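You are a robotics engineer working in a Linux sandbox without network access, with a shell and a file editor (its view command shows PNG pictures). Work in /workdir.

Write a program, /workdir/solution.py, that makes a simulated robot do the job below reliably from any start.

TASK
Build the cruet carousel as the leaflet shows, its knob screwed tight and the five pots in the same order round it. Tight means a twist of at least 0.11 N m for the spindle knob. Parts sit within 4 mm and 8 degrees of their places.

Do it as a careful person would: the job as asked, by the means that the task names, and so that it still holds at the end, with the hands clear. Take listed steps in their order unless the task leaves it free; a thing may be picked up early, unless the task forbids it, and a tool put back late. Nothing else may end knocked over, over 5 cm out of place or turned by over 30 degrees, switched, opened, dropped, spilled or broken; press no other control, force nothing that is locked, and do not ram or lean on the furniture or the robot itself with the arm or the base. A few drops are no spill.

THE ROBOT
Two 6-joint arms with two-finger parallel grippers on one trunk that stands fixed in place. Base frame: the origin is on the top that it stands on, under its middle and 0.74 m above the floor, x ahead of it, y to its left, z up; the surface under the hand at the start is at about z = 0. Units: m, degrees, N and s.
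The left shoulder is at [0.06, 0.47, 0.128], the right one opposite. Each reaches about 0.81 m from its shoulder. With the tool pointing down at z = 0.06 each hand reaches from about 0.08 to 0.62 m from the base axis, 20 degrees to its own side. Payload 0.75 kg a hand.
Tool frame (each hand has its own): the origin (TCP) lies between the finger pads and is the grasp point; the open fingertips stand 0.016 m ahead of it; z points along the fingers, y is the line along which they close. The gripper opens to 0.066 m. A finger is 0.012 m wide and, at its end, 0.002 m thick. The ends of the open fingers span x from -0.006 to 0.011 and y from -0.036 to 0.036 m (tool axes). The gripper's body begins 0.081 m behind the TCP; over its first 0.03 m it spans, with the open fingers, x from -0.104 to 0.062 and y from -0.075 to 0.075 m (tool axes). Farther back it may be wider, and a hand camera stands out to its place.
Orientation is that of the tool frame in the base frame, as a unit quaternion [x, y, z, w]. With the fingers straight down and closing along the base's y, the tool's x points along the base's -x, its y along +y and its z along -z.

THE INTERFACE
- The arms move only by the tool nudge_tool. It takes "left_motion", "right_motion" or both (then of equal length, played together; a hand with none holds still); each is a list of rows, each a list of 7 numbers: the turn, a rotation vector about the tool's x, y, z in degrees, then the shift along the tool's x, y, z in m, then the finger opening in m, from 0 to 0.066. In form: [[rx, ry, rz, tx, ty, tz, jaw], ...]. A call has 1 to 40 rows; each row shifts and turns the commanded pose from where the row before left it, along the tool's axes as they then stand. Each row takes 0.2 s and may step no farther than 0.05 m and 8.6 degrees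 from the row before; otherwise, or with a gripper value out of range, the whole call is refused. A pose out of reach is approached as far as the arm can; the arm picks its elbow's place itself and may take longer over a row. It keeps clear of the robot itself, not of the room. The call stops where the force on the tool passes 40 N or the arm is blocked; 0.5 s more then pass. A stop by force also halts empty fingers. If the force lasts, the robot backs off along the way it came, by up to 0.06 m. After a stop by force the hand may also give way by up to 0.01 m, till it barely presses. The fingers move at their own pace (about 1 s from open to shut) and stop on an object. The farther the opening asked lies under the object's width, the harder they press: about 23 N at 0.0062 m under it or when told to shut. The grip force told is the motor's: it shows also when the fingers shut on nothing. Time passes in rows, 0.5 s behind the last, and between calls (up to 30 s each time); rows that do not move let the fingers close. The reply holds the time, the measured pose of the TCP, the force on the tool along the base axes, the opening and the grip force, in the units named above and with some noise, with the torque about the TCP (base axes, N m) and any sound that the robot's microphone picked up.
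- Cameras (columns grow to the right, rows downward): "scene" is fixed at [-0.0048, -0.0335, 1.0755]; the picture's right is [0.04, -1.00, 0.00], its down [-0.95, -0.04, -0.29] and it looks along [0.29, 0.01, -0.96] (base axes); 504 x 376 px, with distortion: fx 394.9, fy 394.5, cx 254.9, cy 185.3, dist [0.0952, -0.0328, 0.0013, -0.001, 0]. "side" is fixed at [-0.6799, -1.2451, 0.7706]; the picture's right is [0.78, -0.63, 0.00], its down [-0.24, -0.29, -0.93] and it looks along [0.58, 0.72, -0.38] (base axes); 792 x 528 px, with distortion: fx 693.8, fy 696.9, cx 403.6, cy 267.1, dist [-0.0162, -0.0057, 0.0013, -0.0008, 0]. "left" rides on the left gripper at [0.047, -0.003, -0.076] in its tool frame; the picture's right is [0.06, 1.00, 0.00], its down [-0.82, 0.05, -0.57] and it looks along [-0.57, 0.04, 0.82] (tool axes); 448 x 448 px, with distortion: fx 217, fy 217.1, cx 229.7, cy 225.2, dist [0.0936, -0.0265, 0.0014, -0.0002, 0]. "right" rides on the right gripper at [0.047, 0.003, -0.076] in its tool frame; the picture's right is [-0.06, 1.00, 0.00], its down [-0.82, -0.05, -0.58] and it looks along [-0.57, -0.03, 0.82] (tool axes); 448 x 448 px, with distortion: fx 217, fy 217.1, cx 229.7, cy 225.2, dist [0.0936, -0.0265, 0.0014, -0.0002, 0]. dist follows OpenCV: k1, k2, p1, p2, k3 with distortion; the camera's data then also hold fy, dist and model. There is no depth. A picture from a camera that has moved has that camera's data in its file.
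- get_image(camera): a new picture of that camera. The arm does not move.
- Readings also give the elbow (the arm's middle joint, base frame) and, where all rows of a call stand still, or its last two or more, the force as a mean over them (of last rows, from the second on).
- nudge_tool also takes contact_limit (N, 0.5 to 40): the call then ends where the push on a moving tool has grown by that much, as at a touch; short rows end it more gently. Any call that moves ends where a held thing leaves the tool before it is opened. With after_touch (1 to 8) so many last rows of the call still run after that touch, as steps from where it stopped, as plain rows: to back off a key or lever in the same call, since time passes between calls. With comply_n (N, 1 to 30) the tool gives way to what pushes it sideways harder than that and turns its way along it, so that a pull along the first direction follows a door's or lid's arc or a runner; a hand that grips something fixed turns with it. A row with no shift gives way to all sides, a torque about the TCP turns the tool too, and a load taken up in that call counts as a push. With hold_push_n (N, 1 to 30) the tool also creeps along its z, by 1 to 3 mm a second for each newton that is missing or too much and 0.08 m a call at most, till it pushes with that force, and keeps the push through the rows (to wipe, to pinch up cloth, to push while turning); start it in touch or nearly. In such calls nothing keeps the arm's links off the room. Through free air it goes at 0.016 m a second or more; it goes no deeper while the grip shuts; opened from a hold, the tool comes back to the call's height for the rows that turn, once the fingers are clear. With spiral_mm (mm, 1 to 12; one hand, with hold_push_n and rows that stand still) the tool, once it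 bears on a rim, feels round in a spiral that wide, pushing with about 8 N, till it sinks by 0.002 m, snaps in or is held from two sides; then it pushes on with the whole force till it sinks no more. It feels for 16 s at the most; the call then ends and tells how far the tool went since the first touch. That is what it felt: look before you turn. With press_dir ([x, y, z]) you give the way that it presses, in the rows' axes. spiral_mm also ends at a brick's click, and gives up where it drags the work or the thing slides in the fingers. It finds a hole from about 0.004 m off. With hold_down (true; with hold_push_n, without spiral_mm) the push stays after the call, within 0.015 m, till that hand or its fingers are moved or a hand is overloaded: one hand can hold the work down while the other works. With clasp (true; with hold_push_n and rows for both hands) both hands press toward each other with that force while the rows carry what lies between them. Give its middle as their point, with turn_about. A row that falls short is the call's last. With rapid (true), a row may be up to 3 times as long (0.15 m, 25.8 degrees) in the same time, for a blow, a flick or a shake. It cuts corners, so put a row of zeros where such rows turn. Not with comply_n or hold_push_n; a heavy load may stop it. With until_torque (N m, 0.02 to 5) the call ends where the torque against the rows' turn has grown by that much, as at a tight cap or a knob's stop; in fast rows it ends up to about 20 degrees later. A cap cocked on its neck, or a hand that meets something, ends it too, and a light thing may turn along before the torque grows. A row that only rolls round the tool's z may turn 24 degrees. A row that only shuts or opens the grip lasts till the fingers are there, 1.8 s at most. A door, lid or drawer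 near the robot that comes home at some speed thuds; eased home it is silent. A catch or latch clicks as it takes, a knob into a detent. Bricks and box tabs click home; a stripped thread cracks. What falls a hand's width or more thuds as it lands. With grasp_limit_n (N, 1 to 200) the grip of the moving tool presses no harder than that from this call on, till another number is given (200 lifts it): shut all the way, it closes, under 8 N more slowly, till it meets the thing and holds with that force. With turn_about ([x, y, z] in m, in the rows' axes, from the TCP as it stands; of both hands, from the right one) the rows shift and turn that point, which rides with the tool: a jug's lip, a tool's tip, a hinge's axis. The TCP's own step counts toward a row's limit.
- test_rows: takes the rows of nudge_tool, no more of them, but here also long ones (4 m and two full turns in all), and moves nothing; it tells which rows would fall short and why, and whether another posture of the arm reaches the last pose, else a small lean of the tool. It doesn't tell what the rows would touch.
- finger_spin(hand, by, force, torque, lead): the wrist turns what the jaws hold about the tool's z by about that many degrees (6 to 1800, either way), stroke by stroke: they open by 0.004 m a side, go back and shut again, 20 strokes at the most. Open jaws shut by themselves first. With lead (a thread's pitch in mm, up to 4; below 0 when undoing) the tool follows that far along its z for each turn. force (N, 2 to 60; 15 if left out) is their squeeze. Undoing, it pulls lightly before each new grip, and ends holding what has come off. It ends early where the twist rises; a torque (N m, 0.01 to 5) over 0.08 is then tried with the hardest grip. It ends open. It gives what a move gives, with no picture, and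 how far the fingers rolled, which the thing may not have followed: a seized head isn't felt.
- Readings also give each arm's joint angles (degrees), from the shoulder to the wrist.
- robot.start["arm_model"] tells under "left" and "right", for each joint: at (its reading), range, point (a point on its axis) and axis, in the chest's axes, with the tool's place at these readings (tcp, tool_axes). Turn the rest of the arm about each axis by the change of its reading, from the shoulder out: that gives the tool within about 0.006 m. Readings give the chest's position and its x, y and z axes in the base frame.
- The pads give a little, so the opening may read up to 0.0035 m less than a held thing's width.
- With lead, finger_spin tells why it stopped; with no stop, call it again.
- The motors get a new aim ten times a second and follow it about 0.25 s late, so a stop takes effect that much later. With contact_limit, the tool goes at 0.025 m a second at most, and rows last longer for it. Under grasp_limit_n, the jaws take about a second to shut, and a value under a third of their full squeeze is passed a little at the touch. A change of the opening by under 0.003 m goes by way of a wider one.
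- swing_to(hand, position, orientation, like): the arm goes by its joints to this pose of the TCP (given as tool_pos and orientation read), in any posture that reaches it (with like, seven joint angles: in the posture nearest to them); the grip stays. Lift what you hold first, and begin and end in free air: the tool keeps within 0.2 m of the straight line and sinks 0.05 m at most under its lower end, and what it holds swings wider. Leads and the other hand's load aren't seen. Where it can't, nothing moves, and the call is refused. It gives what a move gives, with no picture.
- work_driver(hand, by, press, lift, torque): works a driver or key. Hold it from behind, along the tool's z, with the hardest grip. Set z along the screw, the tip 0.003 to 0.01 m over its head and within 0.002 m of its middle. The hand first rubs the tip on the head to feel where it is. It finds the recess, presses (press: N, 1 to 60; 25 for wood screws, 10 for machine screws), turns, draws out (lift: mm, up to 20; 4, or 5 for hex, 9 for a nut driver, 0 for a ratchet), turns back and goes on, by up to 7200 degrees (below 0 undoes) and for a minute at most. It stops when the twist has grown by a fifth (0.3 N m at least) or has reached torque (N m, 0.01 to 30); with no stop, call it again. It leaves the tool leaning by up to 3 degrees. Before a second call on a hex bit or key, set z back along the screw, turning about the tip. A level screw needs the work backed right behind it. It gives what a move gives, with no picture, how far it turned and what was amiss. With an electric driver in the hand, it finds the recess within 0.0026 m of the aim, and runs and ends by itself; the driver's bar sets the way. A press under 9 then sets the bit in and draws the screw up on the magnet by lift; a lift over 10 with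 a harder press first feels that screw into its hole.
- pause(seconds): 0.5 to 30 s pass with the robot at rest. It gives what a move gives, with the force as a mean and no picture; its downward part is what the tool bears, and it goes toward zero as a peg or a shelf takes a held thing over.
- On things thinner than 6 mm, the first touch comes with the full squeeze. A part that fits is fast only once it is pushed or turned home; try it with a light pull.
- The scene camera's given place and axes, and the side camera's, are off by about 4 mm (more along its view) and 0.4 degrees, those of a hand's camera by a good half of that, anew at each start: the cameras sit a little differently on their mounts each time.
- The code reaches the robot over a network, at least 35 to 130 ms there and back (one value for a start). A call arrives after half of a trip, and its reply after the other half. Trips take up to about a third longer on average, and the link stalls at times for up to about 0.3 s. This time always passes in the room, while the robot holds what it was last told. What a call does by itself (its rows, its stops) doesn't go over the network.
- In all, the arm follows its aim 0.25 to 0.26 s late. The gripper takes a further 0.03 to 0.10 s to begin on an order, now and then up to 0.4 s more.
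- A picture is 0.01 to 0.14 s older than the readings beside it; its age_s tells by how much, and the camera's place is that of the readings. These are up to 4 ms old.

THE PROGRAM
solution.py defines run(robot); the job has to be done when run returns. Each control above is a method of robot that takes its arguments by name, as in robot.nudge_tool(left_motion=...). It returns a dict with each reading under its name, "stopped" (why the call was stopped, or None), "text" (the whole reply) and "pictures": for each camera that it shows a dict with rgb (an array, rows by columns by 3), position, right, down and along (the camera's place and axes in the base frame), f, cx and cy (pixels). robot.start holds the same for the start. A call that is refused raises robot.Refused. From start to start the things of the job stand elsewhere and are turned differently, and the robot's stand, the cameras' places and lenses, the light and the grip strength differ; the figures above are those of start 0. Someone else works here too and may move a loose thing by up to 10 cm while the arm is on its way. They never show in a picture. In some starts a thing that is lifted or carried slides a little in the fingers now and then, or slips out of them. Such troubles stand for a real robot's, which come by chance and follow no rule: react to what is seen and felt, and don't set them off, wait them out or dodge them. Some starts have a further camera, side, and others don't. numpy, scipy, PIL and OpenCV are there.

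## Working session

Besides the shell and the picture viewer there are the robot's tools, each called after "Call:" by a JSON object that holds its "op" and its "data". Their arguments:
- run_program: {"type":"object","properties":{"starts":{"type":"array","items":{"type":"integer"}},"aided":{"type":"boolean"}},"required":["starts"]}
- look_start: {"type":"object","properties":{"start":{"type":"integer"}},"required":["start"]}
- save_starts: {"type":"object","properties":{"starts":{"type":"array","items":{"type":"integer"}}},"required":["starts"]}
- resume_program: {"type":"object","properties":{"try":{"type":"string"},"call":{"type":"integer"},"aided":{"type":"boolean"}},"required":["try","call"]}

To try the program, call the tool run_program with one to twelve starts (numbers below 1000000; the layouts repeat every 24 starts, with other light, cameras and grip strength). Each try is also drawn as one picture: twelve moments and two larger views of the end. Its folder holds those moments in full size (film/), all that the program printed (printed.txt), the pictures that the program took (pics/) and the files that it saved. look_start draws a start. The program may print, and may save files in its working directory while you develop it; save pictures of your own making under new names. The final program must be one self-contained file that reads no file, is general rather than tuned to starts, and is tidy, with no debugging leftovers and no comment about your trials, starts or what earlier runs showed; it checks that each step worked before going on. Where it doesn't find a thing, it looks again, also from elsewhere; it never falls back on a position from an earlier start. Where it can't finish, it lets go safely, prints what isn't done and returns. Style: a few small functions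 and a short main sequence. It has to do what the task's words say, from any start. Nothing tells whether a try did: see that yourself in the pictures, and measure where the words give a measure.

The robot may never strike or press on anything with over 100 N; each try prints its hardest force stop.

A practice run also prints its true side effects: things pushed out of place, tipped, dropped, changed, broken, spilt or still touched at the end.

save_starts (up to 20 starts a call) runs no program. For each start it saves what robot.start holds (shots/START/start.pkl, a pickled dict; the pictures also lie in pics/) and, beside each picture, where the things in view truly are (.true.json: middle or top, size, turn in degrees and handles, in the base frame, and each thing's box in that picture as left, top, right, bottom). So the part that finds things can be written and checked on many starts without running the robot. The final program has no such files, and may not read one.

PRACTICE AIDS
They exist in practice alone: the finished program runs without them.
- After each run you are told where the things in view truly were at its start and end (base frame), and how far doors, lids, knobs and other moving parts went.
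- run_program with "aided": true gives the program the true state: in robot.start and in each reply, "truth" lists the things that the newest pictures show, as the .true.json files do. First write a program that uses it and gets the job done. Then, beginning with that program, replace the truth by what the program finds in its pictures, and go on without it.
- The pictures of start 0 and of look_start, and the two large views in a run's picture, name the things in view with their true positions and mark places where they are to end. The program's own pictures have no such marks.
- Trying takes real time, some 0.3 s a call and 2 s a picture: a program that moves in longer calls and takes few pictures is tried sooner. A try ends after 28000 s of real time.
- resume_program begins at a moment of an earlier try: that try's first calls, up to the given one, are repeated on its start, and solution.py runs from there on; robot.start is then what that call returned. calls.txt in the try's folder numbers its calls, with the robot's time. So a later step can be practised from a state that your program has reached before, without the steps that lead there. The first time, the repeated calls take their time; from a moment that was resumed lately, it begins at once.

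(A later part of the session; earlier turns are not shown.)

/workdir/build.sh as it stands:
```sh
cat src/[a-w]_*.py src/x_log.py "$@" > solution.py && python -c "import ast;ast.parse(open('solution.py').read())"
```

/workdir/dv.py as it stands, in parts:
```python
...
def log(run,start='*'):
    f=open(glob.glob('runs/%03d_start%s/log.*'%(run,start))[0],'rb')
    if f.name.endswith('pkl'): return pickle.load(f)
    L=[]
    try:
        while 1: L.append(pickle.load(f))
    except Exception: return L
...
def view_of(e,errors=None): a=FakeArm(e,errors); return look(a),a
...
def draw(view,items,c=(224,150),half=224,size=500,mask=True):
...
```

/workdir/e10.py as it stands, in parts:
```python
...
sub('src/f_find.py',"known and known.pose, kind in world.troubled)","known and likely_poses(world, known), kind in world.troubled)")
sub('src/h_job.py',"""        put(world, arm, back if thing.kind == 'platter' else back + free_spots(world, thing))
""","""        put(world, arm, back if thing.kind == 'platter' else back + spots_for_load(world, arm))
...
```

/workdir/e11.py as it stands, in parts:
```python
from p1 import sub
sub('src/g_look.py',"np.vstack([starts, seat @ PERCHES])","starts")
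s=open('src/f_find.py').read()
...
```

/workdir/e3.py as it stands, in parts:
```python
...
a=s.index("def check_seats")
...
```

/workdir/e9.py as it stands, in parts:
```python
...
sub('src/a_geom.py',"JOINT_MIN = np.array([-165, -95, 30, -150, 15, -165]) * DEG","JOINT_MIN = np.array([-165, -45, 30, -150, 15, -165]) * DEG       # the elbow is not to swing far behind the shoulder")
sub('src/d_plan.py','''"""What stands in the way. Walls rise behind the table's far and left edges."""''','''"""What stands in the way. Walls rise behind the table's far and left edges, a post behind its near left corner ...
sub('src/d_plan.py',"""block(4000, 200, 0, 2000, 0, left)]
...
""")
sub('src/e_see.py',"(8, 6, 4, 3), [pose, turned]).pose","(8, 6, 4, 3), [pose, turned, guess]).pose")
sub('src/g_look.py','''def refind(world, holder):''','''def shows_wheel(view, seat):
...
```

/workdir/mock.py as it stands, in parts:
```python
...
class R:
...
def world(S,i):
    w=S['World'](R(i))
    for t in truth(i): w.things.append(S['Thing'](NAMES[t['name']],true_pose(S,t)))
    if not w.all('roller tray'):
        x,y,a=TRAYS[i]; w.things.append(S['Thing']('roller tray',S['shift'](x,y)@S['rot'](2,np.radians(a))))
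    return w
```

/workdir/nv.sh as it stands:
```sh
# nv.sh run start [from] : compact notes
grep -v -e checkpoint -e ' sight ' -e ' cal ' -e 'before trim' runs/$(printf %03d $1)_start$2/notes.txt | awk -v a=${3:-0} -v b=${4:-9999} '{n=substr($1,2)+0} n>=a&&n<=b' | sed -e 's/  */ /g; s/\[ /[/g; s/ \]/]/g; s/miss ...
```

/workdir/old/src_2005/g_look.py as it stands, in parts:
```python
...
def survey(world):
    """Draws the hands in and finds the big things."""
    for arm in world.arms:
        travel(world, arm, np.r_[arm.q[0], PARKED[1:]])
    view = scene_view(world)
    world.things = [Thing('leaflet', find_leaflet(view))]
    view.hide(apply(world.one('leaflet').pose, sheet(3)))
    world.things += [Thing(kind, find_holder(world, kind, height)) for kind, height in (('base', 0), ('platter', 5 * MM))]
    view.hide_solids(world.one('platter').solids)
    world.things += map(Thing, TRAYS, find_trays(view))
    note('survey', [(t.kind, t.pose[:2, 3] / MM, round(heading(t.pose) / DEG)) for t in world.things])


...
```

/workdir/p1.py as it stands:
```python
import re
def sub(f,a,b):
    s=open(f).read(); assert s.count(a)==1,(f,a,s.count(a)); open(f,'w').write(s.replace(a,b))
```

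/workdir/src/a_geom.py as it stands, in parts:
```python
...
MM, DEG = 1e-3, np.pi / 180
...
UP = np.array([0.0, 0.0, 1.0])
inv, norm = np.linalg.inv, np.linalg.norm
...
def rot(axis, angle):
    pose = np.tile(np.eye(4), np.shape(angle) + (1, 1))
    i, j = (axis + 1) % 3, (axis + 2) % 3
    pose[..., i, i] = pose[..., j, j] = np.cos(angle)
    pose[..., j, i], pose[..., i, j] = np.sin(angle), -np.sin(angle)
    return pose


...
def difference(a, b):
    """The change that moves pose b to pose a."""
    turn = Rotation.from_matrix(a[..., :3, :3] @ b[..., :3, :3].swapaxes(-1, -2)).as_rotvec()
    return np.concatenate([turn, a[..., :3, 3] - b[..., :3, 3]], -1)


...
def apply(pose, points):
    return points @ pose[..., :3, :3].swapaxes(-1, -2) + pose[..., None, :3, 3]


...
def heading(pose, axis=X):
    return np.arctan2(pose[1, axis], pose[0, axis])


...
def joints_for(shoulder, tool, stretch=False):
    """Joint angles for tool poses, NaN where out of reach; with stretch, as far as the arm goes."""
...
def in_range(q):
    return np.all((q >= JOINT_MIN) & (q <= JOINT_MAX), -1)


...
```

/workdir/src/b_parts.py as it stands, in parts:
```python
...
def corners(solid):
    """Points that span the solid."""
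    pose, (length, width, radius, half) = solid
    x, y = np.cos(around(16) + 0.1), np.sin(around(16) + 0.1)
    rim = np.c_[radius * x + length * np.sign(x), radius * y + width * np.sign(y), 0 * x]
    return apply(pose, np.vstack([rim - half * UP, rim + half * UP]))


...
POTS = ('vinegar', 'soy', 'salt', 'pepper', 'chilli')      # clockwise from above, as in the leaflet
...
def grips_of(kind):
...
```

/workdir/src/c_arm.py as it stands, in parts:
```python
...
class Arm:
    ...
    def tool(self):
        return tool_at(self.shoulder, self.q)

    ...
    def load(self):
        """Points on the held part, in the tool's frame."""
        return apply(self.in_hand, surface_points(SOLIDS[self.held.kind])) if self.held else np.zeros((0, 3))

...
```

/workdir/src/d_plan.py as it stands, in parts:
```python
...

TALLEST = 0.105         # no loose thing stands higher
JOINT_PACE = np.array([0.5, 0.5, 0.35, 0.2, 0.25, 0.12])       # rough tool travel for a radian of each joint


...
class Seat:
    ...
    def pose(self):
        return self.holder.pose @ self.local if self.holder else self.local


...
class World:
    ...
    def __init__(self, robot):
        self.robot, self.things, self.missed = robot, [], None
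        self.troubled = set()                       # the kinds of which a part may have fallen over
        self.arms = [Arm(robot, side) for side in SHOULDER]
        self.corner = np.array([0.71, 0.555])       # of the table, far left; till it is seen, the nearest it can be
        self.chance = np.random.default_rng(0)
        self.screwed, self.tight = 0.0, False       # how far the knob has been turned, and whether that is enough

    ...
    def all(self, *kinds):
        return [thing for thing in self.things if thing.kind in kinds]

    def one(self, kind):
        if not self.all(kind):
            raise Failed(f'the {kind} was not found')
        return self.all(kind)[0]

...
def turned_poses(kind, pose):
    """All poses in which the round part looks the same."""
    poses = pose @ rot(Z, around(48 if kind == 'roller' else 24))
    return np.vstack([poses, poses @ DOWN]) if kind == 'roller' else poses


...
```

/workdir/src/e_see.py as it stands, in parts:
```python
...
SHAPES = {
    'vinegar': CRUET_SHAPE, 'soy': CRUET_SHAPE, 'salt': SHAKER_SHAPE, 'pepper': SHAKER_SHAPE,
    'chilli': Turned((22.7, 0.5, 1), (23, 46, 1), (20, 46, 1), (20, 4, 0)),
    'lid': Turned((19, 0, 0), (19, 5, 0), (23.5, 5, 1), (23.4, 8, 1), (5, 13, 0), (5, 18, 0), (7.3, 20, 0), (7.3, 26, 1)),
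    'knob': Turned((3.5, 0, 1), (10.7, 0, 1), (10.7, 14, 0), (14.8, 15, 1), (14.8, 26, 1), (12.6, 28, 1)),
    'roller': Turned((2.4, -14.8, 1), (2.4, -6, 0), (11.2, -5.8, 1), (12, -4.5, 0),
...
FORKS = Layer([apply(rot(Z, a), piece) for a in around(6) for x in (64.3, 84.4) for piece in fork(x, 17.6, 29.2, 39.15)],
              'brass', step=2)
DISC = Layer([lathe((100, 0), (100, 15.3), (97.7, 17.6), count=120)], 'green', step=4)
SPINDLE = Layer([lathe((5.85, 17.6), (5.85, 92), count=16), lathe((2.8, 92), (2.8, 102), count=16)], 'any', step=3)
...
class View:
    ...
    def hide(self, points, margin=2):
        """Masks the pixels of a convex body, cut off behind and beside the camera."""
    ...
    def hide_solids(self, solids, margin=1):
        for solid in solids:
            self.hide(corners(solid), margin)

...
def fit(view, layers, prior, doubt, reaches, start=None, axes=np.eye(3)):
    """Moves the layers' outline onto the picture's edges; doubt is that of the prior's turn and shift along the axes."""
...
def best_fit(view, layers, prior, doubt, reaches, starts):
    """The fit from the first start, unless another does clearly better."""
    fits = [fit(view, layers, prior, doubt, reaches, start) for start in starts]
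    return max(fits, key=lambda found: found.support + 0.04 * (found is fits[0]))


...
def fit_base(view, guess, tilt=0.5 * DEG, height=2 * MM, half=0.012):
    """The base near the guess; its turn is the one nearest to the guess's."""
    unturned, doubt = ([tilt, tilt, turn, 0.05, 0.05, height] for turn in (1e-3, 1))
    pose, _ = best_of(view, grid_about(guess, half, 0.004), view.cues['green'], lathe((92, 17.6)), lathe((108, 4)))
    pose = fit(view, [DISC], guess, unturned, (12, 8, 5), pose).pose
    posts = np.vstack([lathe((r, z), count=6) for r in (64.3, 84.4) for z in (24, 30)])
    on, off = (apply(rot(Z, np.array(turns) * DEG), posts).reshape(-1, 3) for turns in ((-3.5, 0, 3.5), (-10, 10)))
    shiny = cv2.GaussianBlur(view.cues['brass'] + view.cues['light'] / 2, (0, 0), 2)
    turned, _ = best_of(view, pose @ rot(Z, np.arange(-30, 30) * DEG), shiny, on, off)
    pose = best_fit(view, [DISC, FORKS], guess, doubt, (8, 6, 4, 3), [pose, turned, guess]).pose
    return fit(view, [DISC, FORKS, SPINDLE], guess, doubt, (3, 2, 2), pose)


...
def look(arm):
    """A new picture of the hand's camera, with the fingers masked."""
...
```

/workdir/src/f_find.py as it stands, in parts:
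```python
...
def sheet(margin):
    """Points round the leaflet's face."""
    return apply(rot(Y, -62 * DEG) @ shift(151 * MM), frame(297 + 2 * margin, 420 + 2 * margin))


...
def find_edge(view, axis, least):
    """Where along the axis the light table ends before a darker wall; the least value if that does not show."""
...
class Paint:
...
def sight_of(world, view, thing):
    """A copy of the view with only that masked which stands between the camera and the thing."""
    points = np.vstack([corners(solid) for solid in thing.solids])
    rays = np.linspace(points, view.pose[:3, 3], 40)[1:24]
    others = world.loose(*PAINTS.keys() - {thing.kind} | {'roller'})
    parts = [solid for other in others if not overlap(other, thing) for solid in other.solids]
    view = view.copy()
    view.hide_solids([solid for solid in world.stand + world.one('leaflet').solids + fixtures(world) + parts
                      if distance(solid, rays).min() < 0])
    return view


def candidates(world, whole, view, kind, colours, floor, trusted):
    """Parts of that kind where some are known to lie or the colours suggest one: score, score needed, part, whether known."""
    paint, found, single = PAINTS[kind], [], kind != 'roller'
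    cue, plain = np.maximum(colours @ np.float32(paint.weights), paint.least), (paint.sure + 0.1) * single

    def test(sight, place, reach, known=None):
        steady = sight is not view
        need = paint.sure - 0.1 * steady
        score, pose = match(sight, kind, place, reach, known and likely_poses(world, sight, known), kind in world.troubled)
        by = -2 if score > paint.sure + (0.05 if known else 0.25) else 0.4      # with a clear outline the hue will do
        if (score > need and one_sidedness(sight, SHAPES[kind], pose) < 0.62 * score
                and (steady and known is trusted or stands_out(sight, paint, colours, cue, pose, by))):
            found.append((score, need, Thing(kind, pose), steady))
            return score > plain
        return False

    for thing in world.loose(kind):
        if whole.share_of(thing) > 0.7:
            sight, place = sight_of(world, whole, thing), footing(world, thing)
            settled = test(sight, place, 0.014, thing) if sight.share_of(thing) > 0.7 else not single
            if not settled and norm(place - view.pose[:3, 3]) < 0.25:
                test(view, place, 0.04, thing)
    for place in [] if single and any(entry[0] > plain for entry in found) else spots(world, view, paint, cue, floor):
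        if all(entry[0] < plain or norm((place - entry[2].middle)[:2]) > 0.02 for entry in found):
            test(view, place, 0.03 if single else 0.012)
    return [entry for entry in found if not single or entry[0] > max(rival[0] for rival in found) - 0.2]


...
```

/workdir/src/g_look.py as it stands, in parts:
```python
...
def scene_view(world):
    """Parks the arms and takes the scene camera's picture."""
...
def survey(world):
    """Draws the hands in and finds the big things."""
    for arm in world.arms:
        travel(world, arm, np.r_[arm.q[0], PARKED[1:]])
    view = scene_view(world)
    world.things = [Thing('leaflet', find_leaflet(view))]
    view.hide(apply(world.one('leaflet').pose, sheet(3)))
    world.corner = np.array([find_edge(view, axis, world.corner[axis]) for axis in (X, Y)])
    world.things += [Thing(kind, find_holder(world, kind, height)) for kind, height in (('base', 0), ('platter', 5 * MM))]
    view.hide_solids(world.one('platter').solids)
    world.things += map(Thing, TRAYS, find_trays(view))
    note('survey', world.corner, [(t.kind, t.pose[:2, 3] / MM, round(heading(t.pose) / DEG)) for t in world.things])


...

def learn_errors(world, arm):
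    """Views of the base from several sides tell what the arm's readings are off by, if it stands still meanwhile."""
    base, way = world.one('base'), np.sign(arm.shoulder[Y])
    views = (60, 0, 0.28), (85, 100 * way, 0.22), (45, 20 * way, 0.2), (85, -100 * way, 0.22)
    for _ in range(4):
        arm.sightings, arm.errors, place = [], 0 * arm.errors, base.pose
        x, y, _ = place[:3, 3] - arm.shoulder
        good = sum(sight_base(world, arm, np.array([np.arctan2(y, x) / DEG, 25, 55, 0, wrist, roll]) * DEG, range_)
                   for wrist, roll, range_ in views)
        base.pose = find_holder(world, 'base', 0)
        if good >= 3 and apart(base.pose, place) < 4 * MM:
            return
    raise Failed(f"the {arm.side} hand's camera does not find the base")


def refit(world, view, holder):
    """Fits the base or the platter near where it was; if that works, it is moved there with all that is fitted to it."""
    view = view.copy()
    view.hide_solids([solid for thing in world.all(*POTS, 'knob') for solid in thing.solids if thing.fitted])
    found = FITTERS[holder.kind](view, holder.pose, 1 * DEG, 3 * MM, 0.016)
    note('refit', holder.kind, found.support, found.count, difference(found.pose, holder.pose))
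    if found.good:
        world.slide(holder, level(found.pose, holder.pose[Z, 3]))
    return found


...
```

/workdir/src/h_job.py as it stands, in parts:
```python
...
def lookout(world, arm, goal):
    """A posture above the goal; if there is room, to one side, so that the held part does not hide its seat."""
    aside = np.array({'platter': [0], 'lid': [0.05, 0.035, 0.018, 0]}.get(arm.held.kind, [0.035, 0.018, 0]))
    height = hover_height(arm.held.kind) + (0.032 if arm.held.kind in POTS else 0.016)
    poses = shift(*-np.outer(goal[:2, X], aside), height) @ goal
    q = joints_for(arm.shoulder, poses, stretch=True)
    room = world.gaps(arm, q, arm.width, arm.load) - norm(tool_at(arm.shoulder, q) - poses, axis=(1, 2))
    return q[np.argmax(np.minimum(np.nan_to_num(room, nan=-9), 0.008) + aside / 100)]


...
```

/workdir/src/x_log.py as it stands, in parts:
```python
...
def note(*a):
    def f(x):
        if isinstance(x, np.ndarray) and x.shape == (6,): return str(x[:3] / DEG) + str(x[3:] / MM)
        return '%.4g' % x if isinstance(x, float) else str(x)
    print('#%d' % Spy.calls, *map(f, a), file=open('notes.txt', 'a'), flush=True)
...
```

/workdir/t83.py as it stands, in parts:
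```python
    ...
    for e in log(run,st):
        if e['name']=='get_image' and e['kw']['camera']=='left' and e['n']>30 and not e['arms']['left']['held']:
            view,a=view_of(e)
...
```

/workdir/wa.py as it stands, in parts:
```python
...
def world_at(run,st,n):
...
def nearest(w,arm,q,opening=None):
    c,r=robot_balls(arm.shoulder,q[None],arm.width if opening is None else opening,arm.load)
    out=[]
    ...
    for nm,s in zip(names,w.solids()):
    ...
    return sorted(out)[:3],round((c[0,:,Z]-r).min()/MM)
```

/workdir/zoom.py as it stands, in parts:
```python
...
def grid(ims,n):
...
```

```bash
cd /workdir && sh nv.sh 34 208 484 522 | grep -v refit | cut -c1-130; python - <<'E'
from wa import *
import wa
L=log(34,'208'); wa.log=lambda *a:L
ims=[]
for e in L:
    if e['name']=='get_image' and 490<=e['n']<=520:
        w=world_at(34,'208',e['n']+1); view,a=view_of(e); arm=[x for x in w.arms if x.side==a.side][0]
        it=[([SHAPES['chilli']],w.one('chilli').pose,(255,255,0))]
        if arm.held: it.append(([SHAPES['lid']],a.tool@arm.in_hand,(0,255,0)))
        else: it+=[([SHAPES['lid']],t.pose,(0,255,0)) for t in w.all('lid')]
        im=draw(view,it,(224,170),110,500,mask=False); cv2.putText(im,str(e['n']),(5,20),0,0.7,(255,255,255)); ims.append(im)
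cv2.imwrite('v/c.png',grid(ims,3))
E
```

```text
#484 askew 0.8565 0.7829 [11.91 17.27 -173.66][3.33 12.48 5.06]
#484 seated chilli 0.8565 [0.34 0.36 -5.66][-2.8 1.03 -0.13] 0.4989
#486 seated chilli 0.8749 [-0.03 0.32 1.37][-2.8 0.38 -0.03] 0.3202
#488 choice lid left 3.582 0.015 19.95 True
#490 pick change [0.05 0.05 0.29][-0.28 0.44 0.56]
#492 pick error [0.06 0.04 -0.32][-1. -0.07 0.97]
#493 width 0.0143
#495 held lid 0.7199 [-0.79 -0.71 0.3][-2.68 0.49 -0.13]
#495 chilli 0.2757 [0.04 0.06 -0.14][3.63 -0.5 -0.17]
#496 hover error [-0.32 -0.05 0.14][0.35 -0.06 -0.4]
#497 put error [-0.61 -0.93 -0.34][0.7 -1.81 6.15]
#498 put again [-0.79 -1.04 -0.5][0.49 -1.43 6.06]
#500 held lid 0.6847 [-1.08 -0.82 0.4][-0.36 0.52 -0.28]
#500 chilli 0.164 [-0.03 -0.03 0.16][3.27 -0.44 -0.15]
#501 hover error [-0.32 -0.07 -0.28][0.44 -0.05 0.45]
#502 put error [-0.35 -0.91 -0.49][0.22 -1.85 6.98]
#503 put again [-0.8 -1.22 -0.42][0.68 -1.68 6.82]
#505 held lid 0.7155 [-0.72 -0.61 0.28][-0.41 -0.02 0.9]
#505 chilli 0.1382 [-0.01 -0.02 0.03][1.98 -0.18 -0.16]
#506 hover error [0.05 0.05 0.06][-0.72 -0.16 -0.96]
#507 put error [-0.22 -0.57 -0.19][0.74 -1.25 5.96]
#508 put again [-0.82 -1.2 -0.48][2.08 -1.81 6.26]
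#512 seated lid 0.4084 [1.15 2.14 -5.48][0.95 2.87 -0.08] 2.449
#512 TROUBLE the lid does not sit in its place
#516 seated chilli 0.4746 [-0. 0.11 -0.][-0.97 -0.08 -0.] 0.1139
#518 TROUBLE the lid is not where it was
#522 sweep left [0.31 0.28 0.] 581 
```

View /workdir/v/c.png

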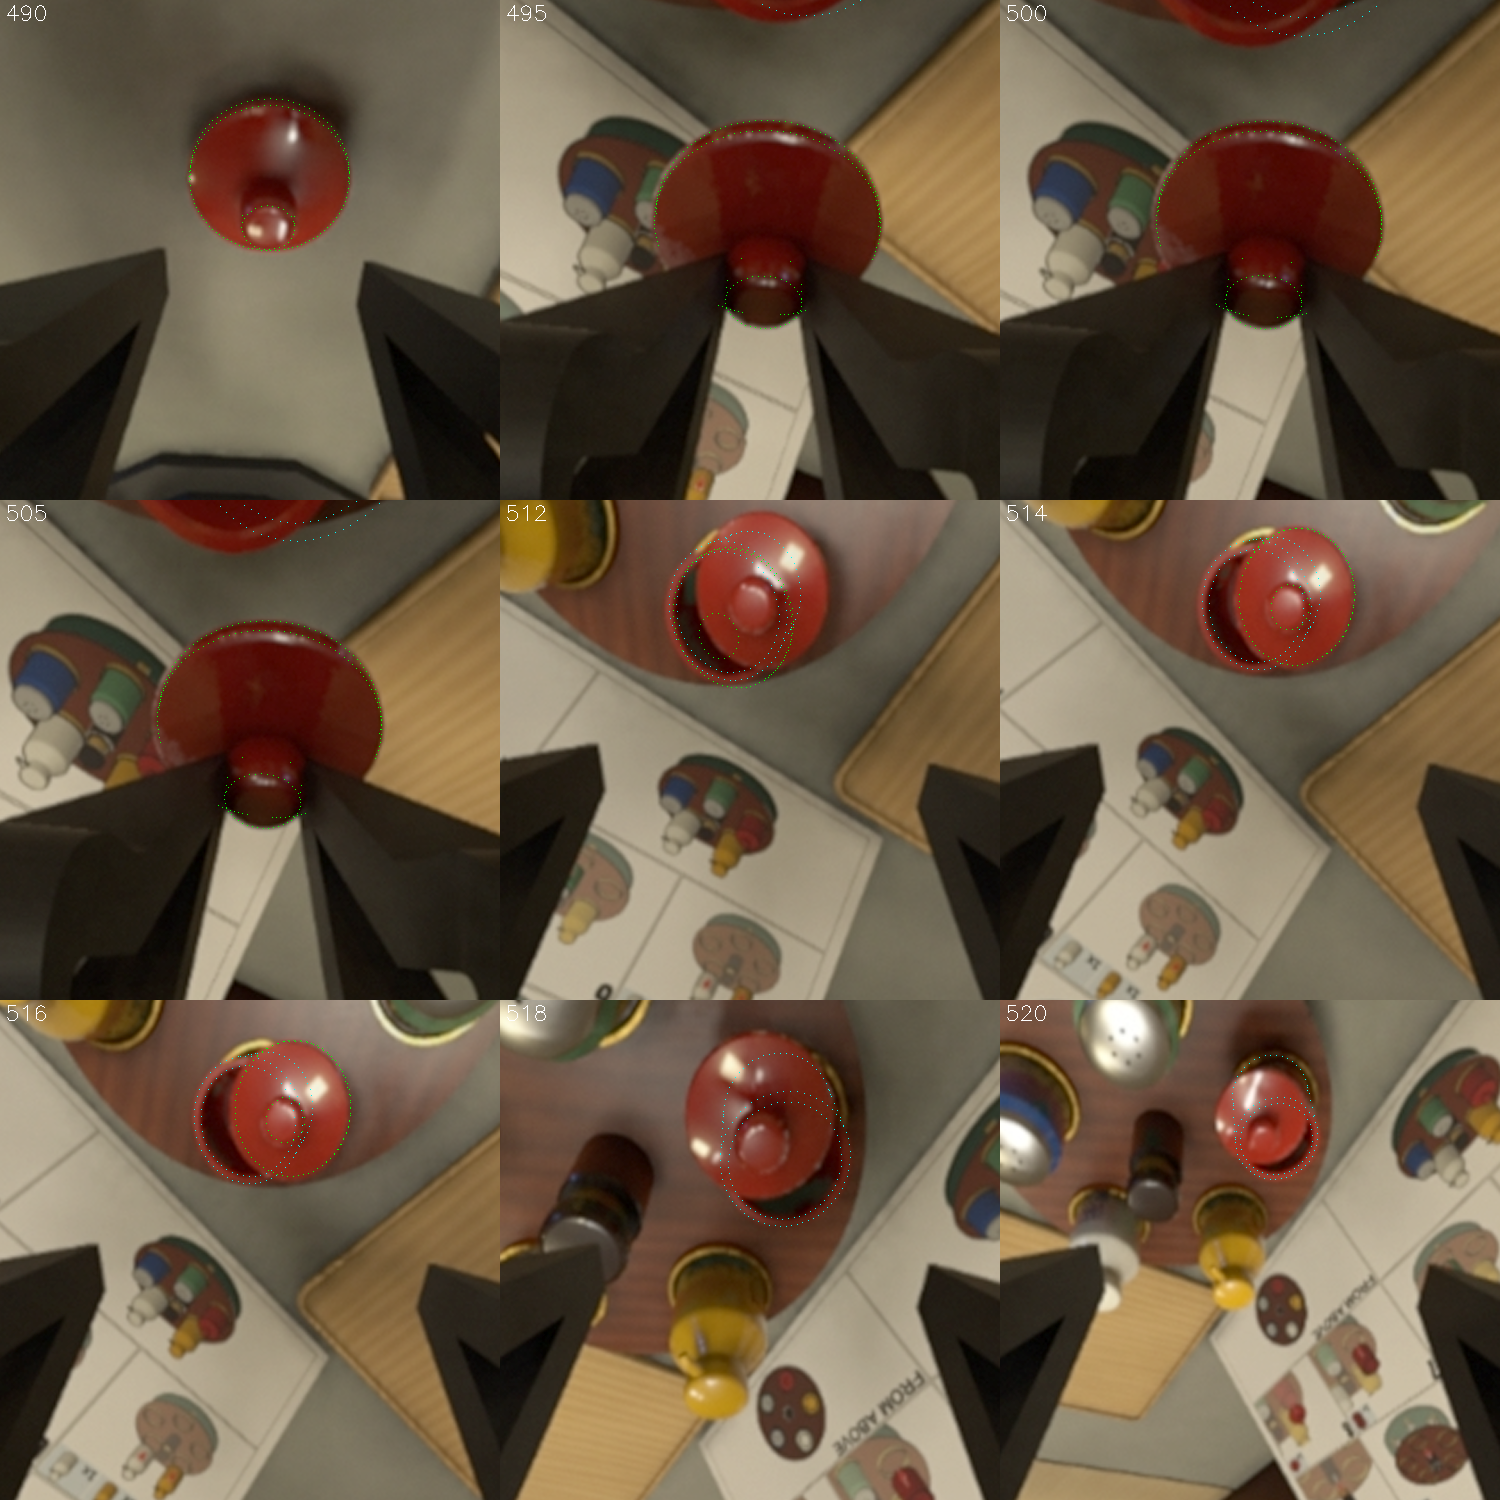

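```bash
cd /workdir && sh nv.sh 34 208 484 522 | grep refit | cut -c1-130; cat t69.py; python t69.py 34:208:495,500,505
```

```text
#484 refit platter 0.8707 116 [0.65 0.35 0.23][0.97 -0.76 -0.8]
#486 refit platter 0.8804 92 [-0.66 0.19 0.28][0.52 0.36 -0.07]
#495 refit platter 1 53 [0.02 0.07 2.97][-0.6 1.94 -0.54]
#500 refit platter 0.9298 57 [0.04 0.07 3.38][0.06 -0.43 -0.5]
#505 refit platter 0.8333 60 [0.24 -0.06 1.18][0.18 -0.64 0.02]
#512 refit platter 0.8128 235 [0.8 1.03 -11.8][-0.02 -1.56 0.27]
#516 refit platter 0.9292 113 [0.59 0.69 0.06][0.67 0.35 -0.29]
#518 refit platter 0.8333 150 [0.8 0.25 0.11][-0.61 -0.44 -1.32]
from wa import *
import wa
ims=[]
for spec in sys.argv[1:]:
  run,st,ns=spec.split(':'); L=log(int(run),st); wa.log=lambda *a:L
  for n in map(int,ns.split(',')):
    w=world_at(int(run),st,n); e=[e for e in L if e['n']==n][0]; view,a=view_of(e)
    arm=[x for x in w.arms if x.side==a.side][0]
    if arm.held: view.hide(apply(arm.tool, arm.load), 5)
    view.hide_solids([solid for thing in w.all(*POTS, 'knob') for solid in thing.solids if thing.fitted], 3)
    h=w.one('platter'); f=fit_platter(view,h.pose,1*DEG,3*MM,0.016)
    print(st,n,f.support,f.count,[ (round(x.support,2),x.count) for x in [fit(view,[l],f.pose,[1e-5]*6,(2,)) for l in PLATTER]])
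    ims.append(draw(view,[(PLATTER,f.pose,(255,255,0))],(224,180),180,500))
cv2.imwrite('v/c.png',grid(ims,min(3,len(ims))))
208 495 1.0 51 [(np.float64(0.94), 52), (np.float64(0.0), 0), (np.float64(0.0), 0)]
208 500 0.9454545454545454 55 [(np.float64(0.95), 55), (np.float64(0.0), 0), (np.float64(0.0), 0)]
208 505 0.8620689655172413 58 [(np.float64(0.86), 57), (np.float64(0.0), 0), (np.float64(0.0), 0)]
```

View /workdir/v/c.png

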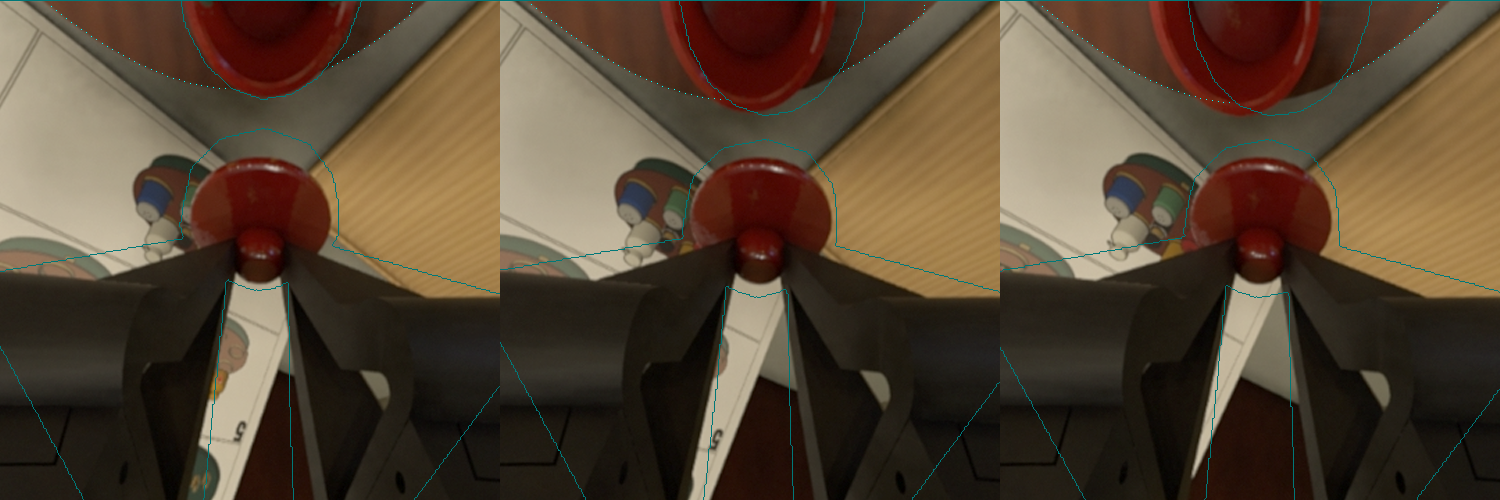

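```bash
cd /workdir && cp -r src old/src_1435 && cat > e12.py <<'E'
from p1 import sub
sub('src/e_see.py','''    """The fit from the first start, unless another does clearly better."""
    fits = [fit(view, layers, prior, doubt, reaches, start) for start in starts]
''','''    """The fit from the first start, unless another does clearly better. Each keeps near the turn that it starts with."""
    fits = [fit(view, layers, prior @ rot(Z, heading(start) - heading(prior)), doubt, reaches, start) for start in starts]
''')
s=open('src/e_see.py').read()
s=s.replace("for turn in (1e-3, 1))","for turn in (1e-3, 1 * DEG))")
s=s.replace("    return fit(view, [DISC, FORKS, SPINDLE], guess, doubt, (3, 2, 2), pose)","    return best_fit(view, [DISC, FORKS, SPINDLE], guess, doubt, (3, 2, 2), [pose])")
open('src/e_see.py','w').write(s)
sub('src/g_look.py',"""    world.corner = np.array([find_edge(view, axis, world.corner[axis]) for axis in (X, Y)])
""","")
sub('src/g_look.py',"""    note('survey', world.corner, [(""","""    note('survey', [(""")
sub('src/g_look.py','''def refit(world, view, holder):''','''def find_corner(world):
    """The table's far edge shows to the scene camera; its left edge, under the parked left arm, to that arm's camera."""
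    views = scene_view(world), look(world.arms[0])
    for axis, view in enumerate(views):
        view.hide(apply(world.one('leaflet').pose, sheet(3)))
        world.corner[axis] = find_edge(view, axis, NEAREST_CORNER[axis])
    note('corner', world.corner / MM, (world.corner - world.one('roller tray').pose[:2, 3]) / MM)


def refit(world, view, holder):''')
sub('src/d_plan.py',"        self.corner = np.array([0.71, 0.555])       # of the table, far left; till it is seen, the nearest it can be\n","        self.corner = np.array(NEAREST_CORNER)\n")
sub('src/d_plan.py',"TALLEST = 0.105         # no loose thing stands higher\n","TALLEST = 0.105         # no loose thing stands higher\nNEAREST_CORNER = 0.71, 0.555        # the table's far left corner is taken to be this near till it has been seen\n")
sub('src/h_job.py',"""                learn_errors(world, arm)
""","""                learn_errors(world, arm)
            find_corner(world)
""")
E
python e12.py; sh build.sh m9.py; grep -n "best_fit\|fit_base\|fit_platter\|FITTERS" src/*.py | grep -v "^src/e_see"; sed -n 74,84p src/f_find.py; python t39.py lid:34:208:514,518,520
cat > t84.py <<'E'
from wa import *
import wa,re
O=mock.load(*sorted(glob.glob('old/src_1435/[a-w]_*.py'))); O['note']=lambda *a:None
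part=int(sys.argv[1]); R=[]
for d in sorted(glob.glob('runs/034_start*'))[part::3]+[['runs/033_start184'],['runs/033_start180']][part]:
    run,st=int(d[5:8]),d.split('start')[1]; wa.log=log; L=log(run,st); wa.log=lambda *a:L
    for n,kind in re.findall(r'#(\d+) refit (\w+)',open(d+'/notes.txt').read()):
        n=int(n); e=[e for e in L if e['n']==n][0]; out=[]
        if e['name']!='get_image': continue
        for M in (O,S):
            w=world_at(run,st,n); view,a=view_of(e); arm=[x for x in w.arms if x.side==a.side][0]
            if arm.held: view.hide(apply(arm.tool, arm.load), 5)
            view.hide_solids([solid for thing in w.all(*POTS, 'knob') for solid in thing.solids if thing.fitted])
            out.append(M['FITTERS'][kind](view,w.one(kind).pose,1*DEG,3*MM,0.016))
        df=difference(out[1].pose,out[0].pose); g=w.one(kind).pose
        R.append((abs(df[2])/DEG,norm(df[3:5])/MM,out[1].support-out[0].support))
        if R[-1][0]>0.4 or R[-1][1]>0.7 or out[0].good!=out[1].good: print(st,n,kind,[('%.2f'%o.support,o.count,'%.1f'%(difference(o.pose,g)[2]/DEG)) for o in out],df[3:5]/MM,flush=True)
print(len(R),np.percentile(R,[1,50,90,99],axis=0))
E
(python t84.py 0 > v/o0.txt & python t84.py 1 > v/o1.txt; wait); cat v/o0.txt v/o1.txt
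```

```text
src/f_find.py:81:        found = FITTERS[kind](view, shift(z=height) @ tried[-1], half=0.016)
src/g_look.py:62:    found = fit_base(view, base.pose, (4 if rough else 2) * DEG, (10 if rough else 5) * MM, 0.06 if rough else 0.02)
src/g_look.py:99:    found = FITTERS[holder.kind](view, holder.pose, 1 * DEG, 3 * MM, 0.016)
src/y_aided.py:8:        f = (fit_platter if thing.kind == 'platter' else fit_base)(view, thing.pose, 1 * DEG, 3 * MM); note('fit', thing.kind, f.support, f.count, difference(f.pose, thing.pose)); thing.pose = f.pose
src/y_aided.py:22:        f = (fit_platter if holder.kind == 'platter' else fit_base)(view, holder.pose, 1 * DEG, 3 * MM); note('fit', holder.kind, f.support, f.count, difference(f.pose, holder.pose))
def find_disc(view, kind, height):
    """The pose of the base or the platter, anywhere at that height; None if it does not show."""
    cue, radius, top = ('teal', 100, 17.6) if kind == 'base' else ('wood', 110, 6)
    inside, outside = lathe((radius - 9, top), (radius / 2, top), count=16), lathe((radius + 13, 0))
    tried = []
    for _ in range(6):
        tried.append(anywhere(view, view.cues[cue], inside + height * UP, outside + height * UP, away_from=tried, by=0.04))
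        found = FITTERS[kind](view, shift(z=height) @ tried[-1], half=0.016)
        if found.good:
            return level(found.pose, height)
    return None
514 known [418.13  74.33  94.59] share 0.23 score 0.58 True True tilt 0
514 known [418.13  74.33  94.59] share 0.23 score 0.62 True True tilt 134
514 spot [420.  102.   49.7] 0.65 1s 0.05 True tilt 135
514 spot [399.   93.   49.7] 0.64 1s 0.05 True tilt 134
518 known [402.87  81.09  94.95] share 0.54 score 0.42 True True tilt 0
518 known [402.87  81.09  94.95] share 0.54 score 0.42 True True tilt 0
518 spot [390.   66.   49.7] 0.49 1s 0.05 True tilt 135
184 684 platter [('0.95', 61, '3.6'), ('0.89', 61, '0.7')] [-0.29 -0.19]
202 [[ 0.    0.   -0.01]
 [ 0.    0.    0.  ]
 [ 0.02  0.01  0.  ]
 [ 0.18  0.15  0.01]]
208 495 platter [('1.00', 53, '3.0'), ('0.96', 54, '0.6')] [-0.24 -0.06]
208 500 platter [('0.93', 57, '3.4'), ('0.95', 57, '0.8')] [-0.32 -0.12]
208 505 platter [('0.83', 60, '1.2'), ('0.85', 60, '0.6')] [-0.19 -0.04]
180 301 platter [('0.87', 152, '3.4'), ('0.85', 154, '2.2')] [0.8  1.09]
191 [[ 0.    0.   -0.02]
 [ 0.    0.    0.  ]
 [ 0.04  0.02  0.  ]
 [ 1.33  0.35  0.03]]
```

View /workdir/v/c.png

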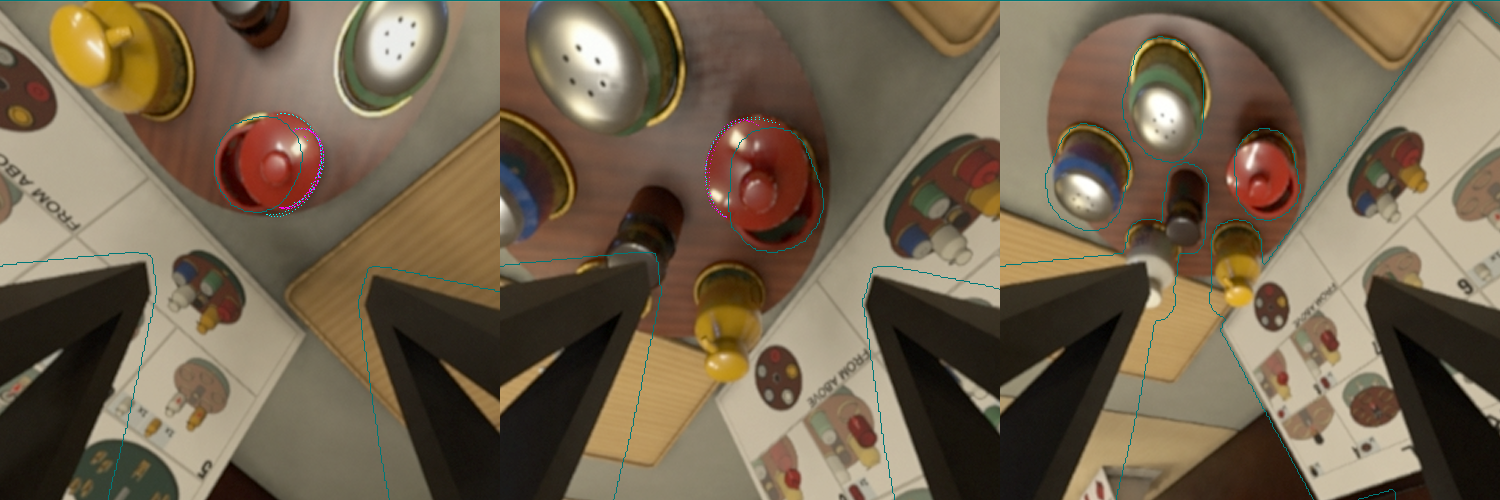

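```bash
cd /workdir && cat > e13.py <<'E'
from p1 import sub
sub('src/f_find.py',"""    points = np.vstack([corners(solid) for solid in thing.solids])
""","""    points = np.vstack([corners(solid) for solid in thing.solids]) + 8 * MM * UP * (thing.kind == 'lid')    # out of its pot
""")
sub('src/f_find.py',"settled = test(sight, place, 0.014, thing) if","reach = 0.024 if kind == 'lid' else 0.014\n            settled = test(sight, place, reach, thing) if")
sub('src/h_job.py',"""    aside = np.array({'platter': [0], 'lid': [0.05, 0.035, 0.018, 0]}.get(arm.held.kind, [0.035, 0.018, 0]))
""","""    aside = {'platter': 0, 'lid': 0.05 * min(1 + goal[Z, X], 1)}.get(arm.held.kind, 0.035) * np.array([1, 0.7, 0.4, 0])
""")
s=open('src/e_see.py').read()
s=s.replace("for turn in (1e-3, 1 * DEG))","for turn in (1e-3, 0.6 * DEG))")
open('src/e_see.py','w').write(s)
E
python e13.py; sh build.sh m9.py; (python t84.py 1 > v/o1.txt &) ; python t39.py lid:34:208:514,518 | grep known; cat > t85.py <<'E'
from wa import *
import re
for st in ('208','189'):
    L=log(34,st)
    for e in L:
        if 'out of reach' in e['r']['text']: print(st,e['n'],len(e['kw'].get('left_motion',[])),e['r']['left_tool_pos'],e['r']['left_joint angles'],e['arms']['left']['held'],re.findall(r'arm can: ([^\n]*)',e['r']['text'])[0][:130])
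w=world_at(34,'196',344); t=w.one('salt'); print(t.pose, w.one('leaflet').pose[:2,3],w.corner)
for arm in w.arms[:1]:
    for g in grips_of('salt'):
        picks=turned_poses('salt',t.pose)@g.pose; picks=picks[picks[:,Z,Z]<-0.5]
        q=joints_for(arm.shoulder,picks)
        print(round(np.arccos(-g.pose[Z,Z])/DEG),len(picks),[ (round(np.arccos(-p[Z,Z])/DEG),nearest(w,arm,x,g.opening)[0][1:2]) for p,x in zip(picks,q) if in_range(x)])
E
python t85.py | sed 's/np.float64//g'; sh nv.sh 34 208 120 250 | grep -e choice -e "pick e" -e width | cut -c1-100;  sh nv.sh 34 193 212 235 | cut -c1-120; sleep 20; cat v/o1.txt
```

```text
514 known [418.13  74.33  94.59] share 1.00 score 0.70 True True tilt 0
514 known [418.13  74.33  94.59] share 0.23 score 0.62 True True tilt 134
518 known [402.87  81.09  94.95] share 1.00 score 0.66 True True tilt 140
518 known [402.87  81.09  94.95] share 0.54 score 0.42 True True tilt 0
208 131 4 [-0.0563, 0.371, 0.0433] [132.9, -9.8, 0.0, 143.2, 5.6, 68.6, 3.6] None row 1 (row 1: the arm would meet the robot's body; short by 0.007 m and 0.0 degrees)
208 158 4 [-0.056, 0.3713, 0.0418] [133.0, -10.1, 0.0, 143.6, 5.4, 67.9, 3.2] None row 1 (row 1: the arm would meet the robot's body; short by 0.008 m and 0.0 degrees)
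208 167 4 [-0.0567, 0.3716, 0.0421] [133.2, -9.7, 0.0, 143.3, 5.5, 68.3, 3.4] None row 1 (row 1: the arm would meet the robot's body; short by 0.008 m and 0.0 degrees)
208 176 4 [-0.0558, 0.3718, 0.0414] [132.9, -9.9, 0.0, 143.6, 5.5, 67.9, 3.1] None row 1 (row 1: the arm would meet the robot's body; short by 0.007 m and 0.0 degrees)
208 185 4 [-0.0557, 0.3714, 0.0434] [132.9, -10.1, 0.0, 143.3, 5.4, 68.6, 3.0] None row 1 (row 1: the arm would meet the robot's body; short by 0.009 m and 0.0 degrees)
208 194 4 [-0.0561, 0.3718, 0.0415] [133.0, -9.8, 0.0, 143.5, 5.6, 68.0, 4.2] None row 1 (row 1: the arm would meet the robot's body; short by 0.006 m and 0.0 degrees)
208 200 3 [-0.0575, 0.3676, 0.0812] [133.5, -23.3, 0.0, 143.5, 4.5, 71.5, 5.9] None row 3 (row 3: the arm would meet the robot's body; short by 0.007 m and 1.0 degrees)
208 209 4 [-0.0558, 0.3711, 0.0415] [133.0, -9.6, 0.0, 143.4, 5.4, 68.2, 3.4] None row 1 (row 1: the arm would meet the robot's body; short by 0.007 m and 0.0 degrees)
208 218 4 [-0.0563, 0.3719, 0.0442] [133.5, -10.1, 0.0, 143.1, 5.2, 68.9, 2.7] None row 1 (row 1: the arm would meet the robot's body; short by 0.008 m and 0.0 degrees)
208 227 4 [-0.0566, 0.3716, 0.0424] [132.9, -9.7, 0.0, 143.3, 5.7, 68.5, 4.0] None row 1 (row 1: the arm would meet the robot's body; short by 0.007 m and 0.0 degrees)
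208 236 4 [-0.0559, 0.3715, 0.0421] [133.0, -9.9, 0.0, 143.5, 5.4, 68.2, 3.1] None row 1 (row 1: the arm would meet the robot's body; short by 0.006 m and 0.0 degrees)
208 242 3 [-0.0566, 0.3676, 0.0815] [133.3, -23.5, 0.0, 143.5, 4.5, 71.7, 5.6] None row 3 (row 3: the arm would meet the robot's body; short by 0.007 m and 1.0 degrees)
189 352 4 [0.0474, 0.3215, 0.0661] [100.2, -25.8, 0.0, 148.2, -4.5, 65.7, -27.2] None row 1 (row 1: the arm would meet the robot's body; short by 0.007 m and 0.0 degrees)
189 360 4 [0.0474, 0.3206, 0.0718] [100.9, -26.8, 0.0, 147.6, -5.0, 66.9, -30.3] None row 4 (row 4: the arm would meet the robot's body; short by 0.004 m and 1.0 degrees)
[[-0.11  0.53  0.84  0.61]
 [-0.14  0.83 -0.54  0.32]
 [-0.98 -0.18 -0.02  0.02]
 [ 0.    0.    0.    1.  ]] [0.53 0.04] [0.75 0.68]
0 0 []
10 0 []
10 0 []
20 0 []
20 0 []
30 0 []
30 0 []
40 5 []
40 5 []
50 6 []
50 6 []
90 8 [(35, [((-9.3), 'table', 38)]), (50, [((-13.8), 'table', 38)])]
90 8 []
#123 choice roller left 4.822 0.024 20.06 True
#127 choice roller left 4.728 0.024 19.98 True
#134 choice roller left 4.596 0.024 19.97 True
#138 pick error [-0.08 -0.1 -0.22][-0.8 0.16 -0.51]
#139 width 0.0225
#154 choice roller left 8.423 0.024 20.03 True
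#163 choice roller left 8.722 0.024 20 True
#172 choice roller left 8.815 0.024 20.07 True
#181 choice roller left 10.39 0.024 20.14 True
#190 choice roller left 12.05 0.024 20.08 True
#199 choice roller left 10.68 0.024 10.15 True
#205 choice roller left 10.32 0.024 20.18 True
#214 choice roller left 9.107 0.024 20.22 True
#223 choice roller left 9.834 0.024 20.25 True
#232 choice roller left 13.12 0.024 20.29 False
#241 choice roller left 13.83 0.024 10.3 True
#247 choice roller left 13.06 0.024 21.32 True
#215 refit platter 0.9213 597 [-0.21 0.17 30.2][0.71 2.02 -1.37]
#215 TROUBLE no grip on the knob is free
#218 refit platter 0.747 415 [0.55 0.5 1.1][1.72 -0.05 -0.82]
#221 TROUBLE no grip on the knob is free
#224 refit platter 0.7524 412 [0.57 0.55 0.02][-0.44 0.15 -0.74]
#224 TROUBLE no grip on the knob is free
#226 refit platter 0.7481 405 [0.6 0.55 0.01][0.15 0.11 -0.89]
#228 refit platter 0.7256 441 [0.15 0.45 -0.2][0.28 -0. -0.04]
#228 choice knob left 9.902 0.03 10.05 True
#230 pick change [-0.05 -0.01 -0.02][0.37 -0.03 -0.13]
#232 pick error [0.26 0.22 0.28][-0.82 1.25 -0.96]
#233 width 0.0268
#235 held knob 0.6929 [-0.79 0.87 0.14][0.74 1.02 0.19]
#235 refit platter 0.9103 513 [0.13 -0.14 0.13][-2.01 -1.46 0.07]
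193 388 platter [('0.96', 77, '-1.0'), ('0.93', 76, '-0.6')] [ 0.1  -0.34]
193 409 platter [('1.00', 85, '0.9'), ('1.00', 84, '0.4')] [ 0.61 -0.05]
```

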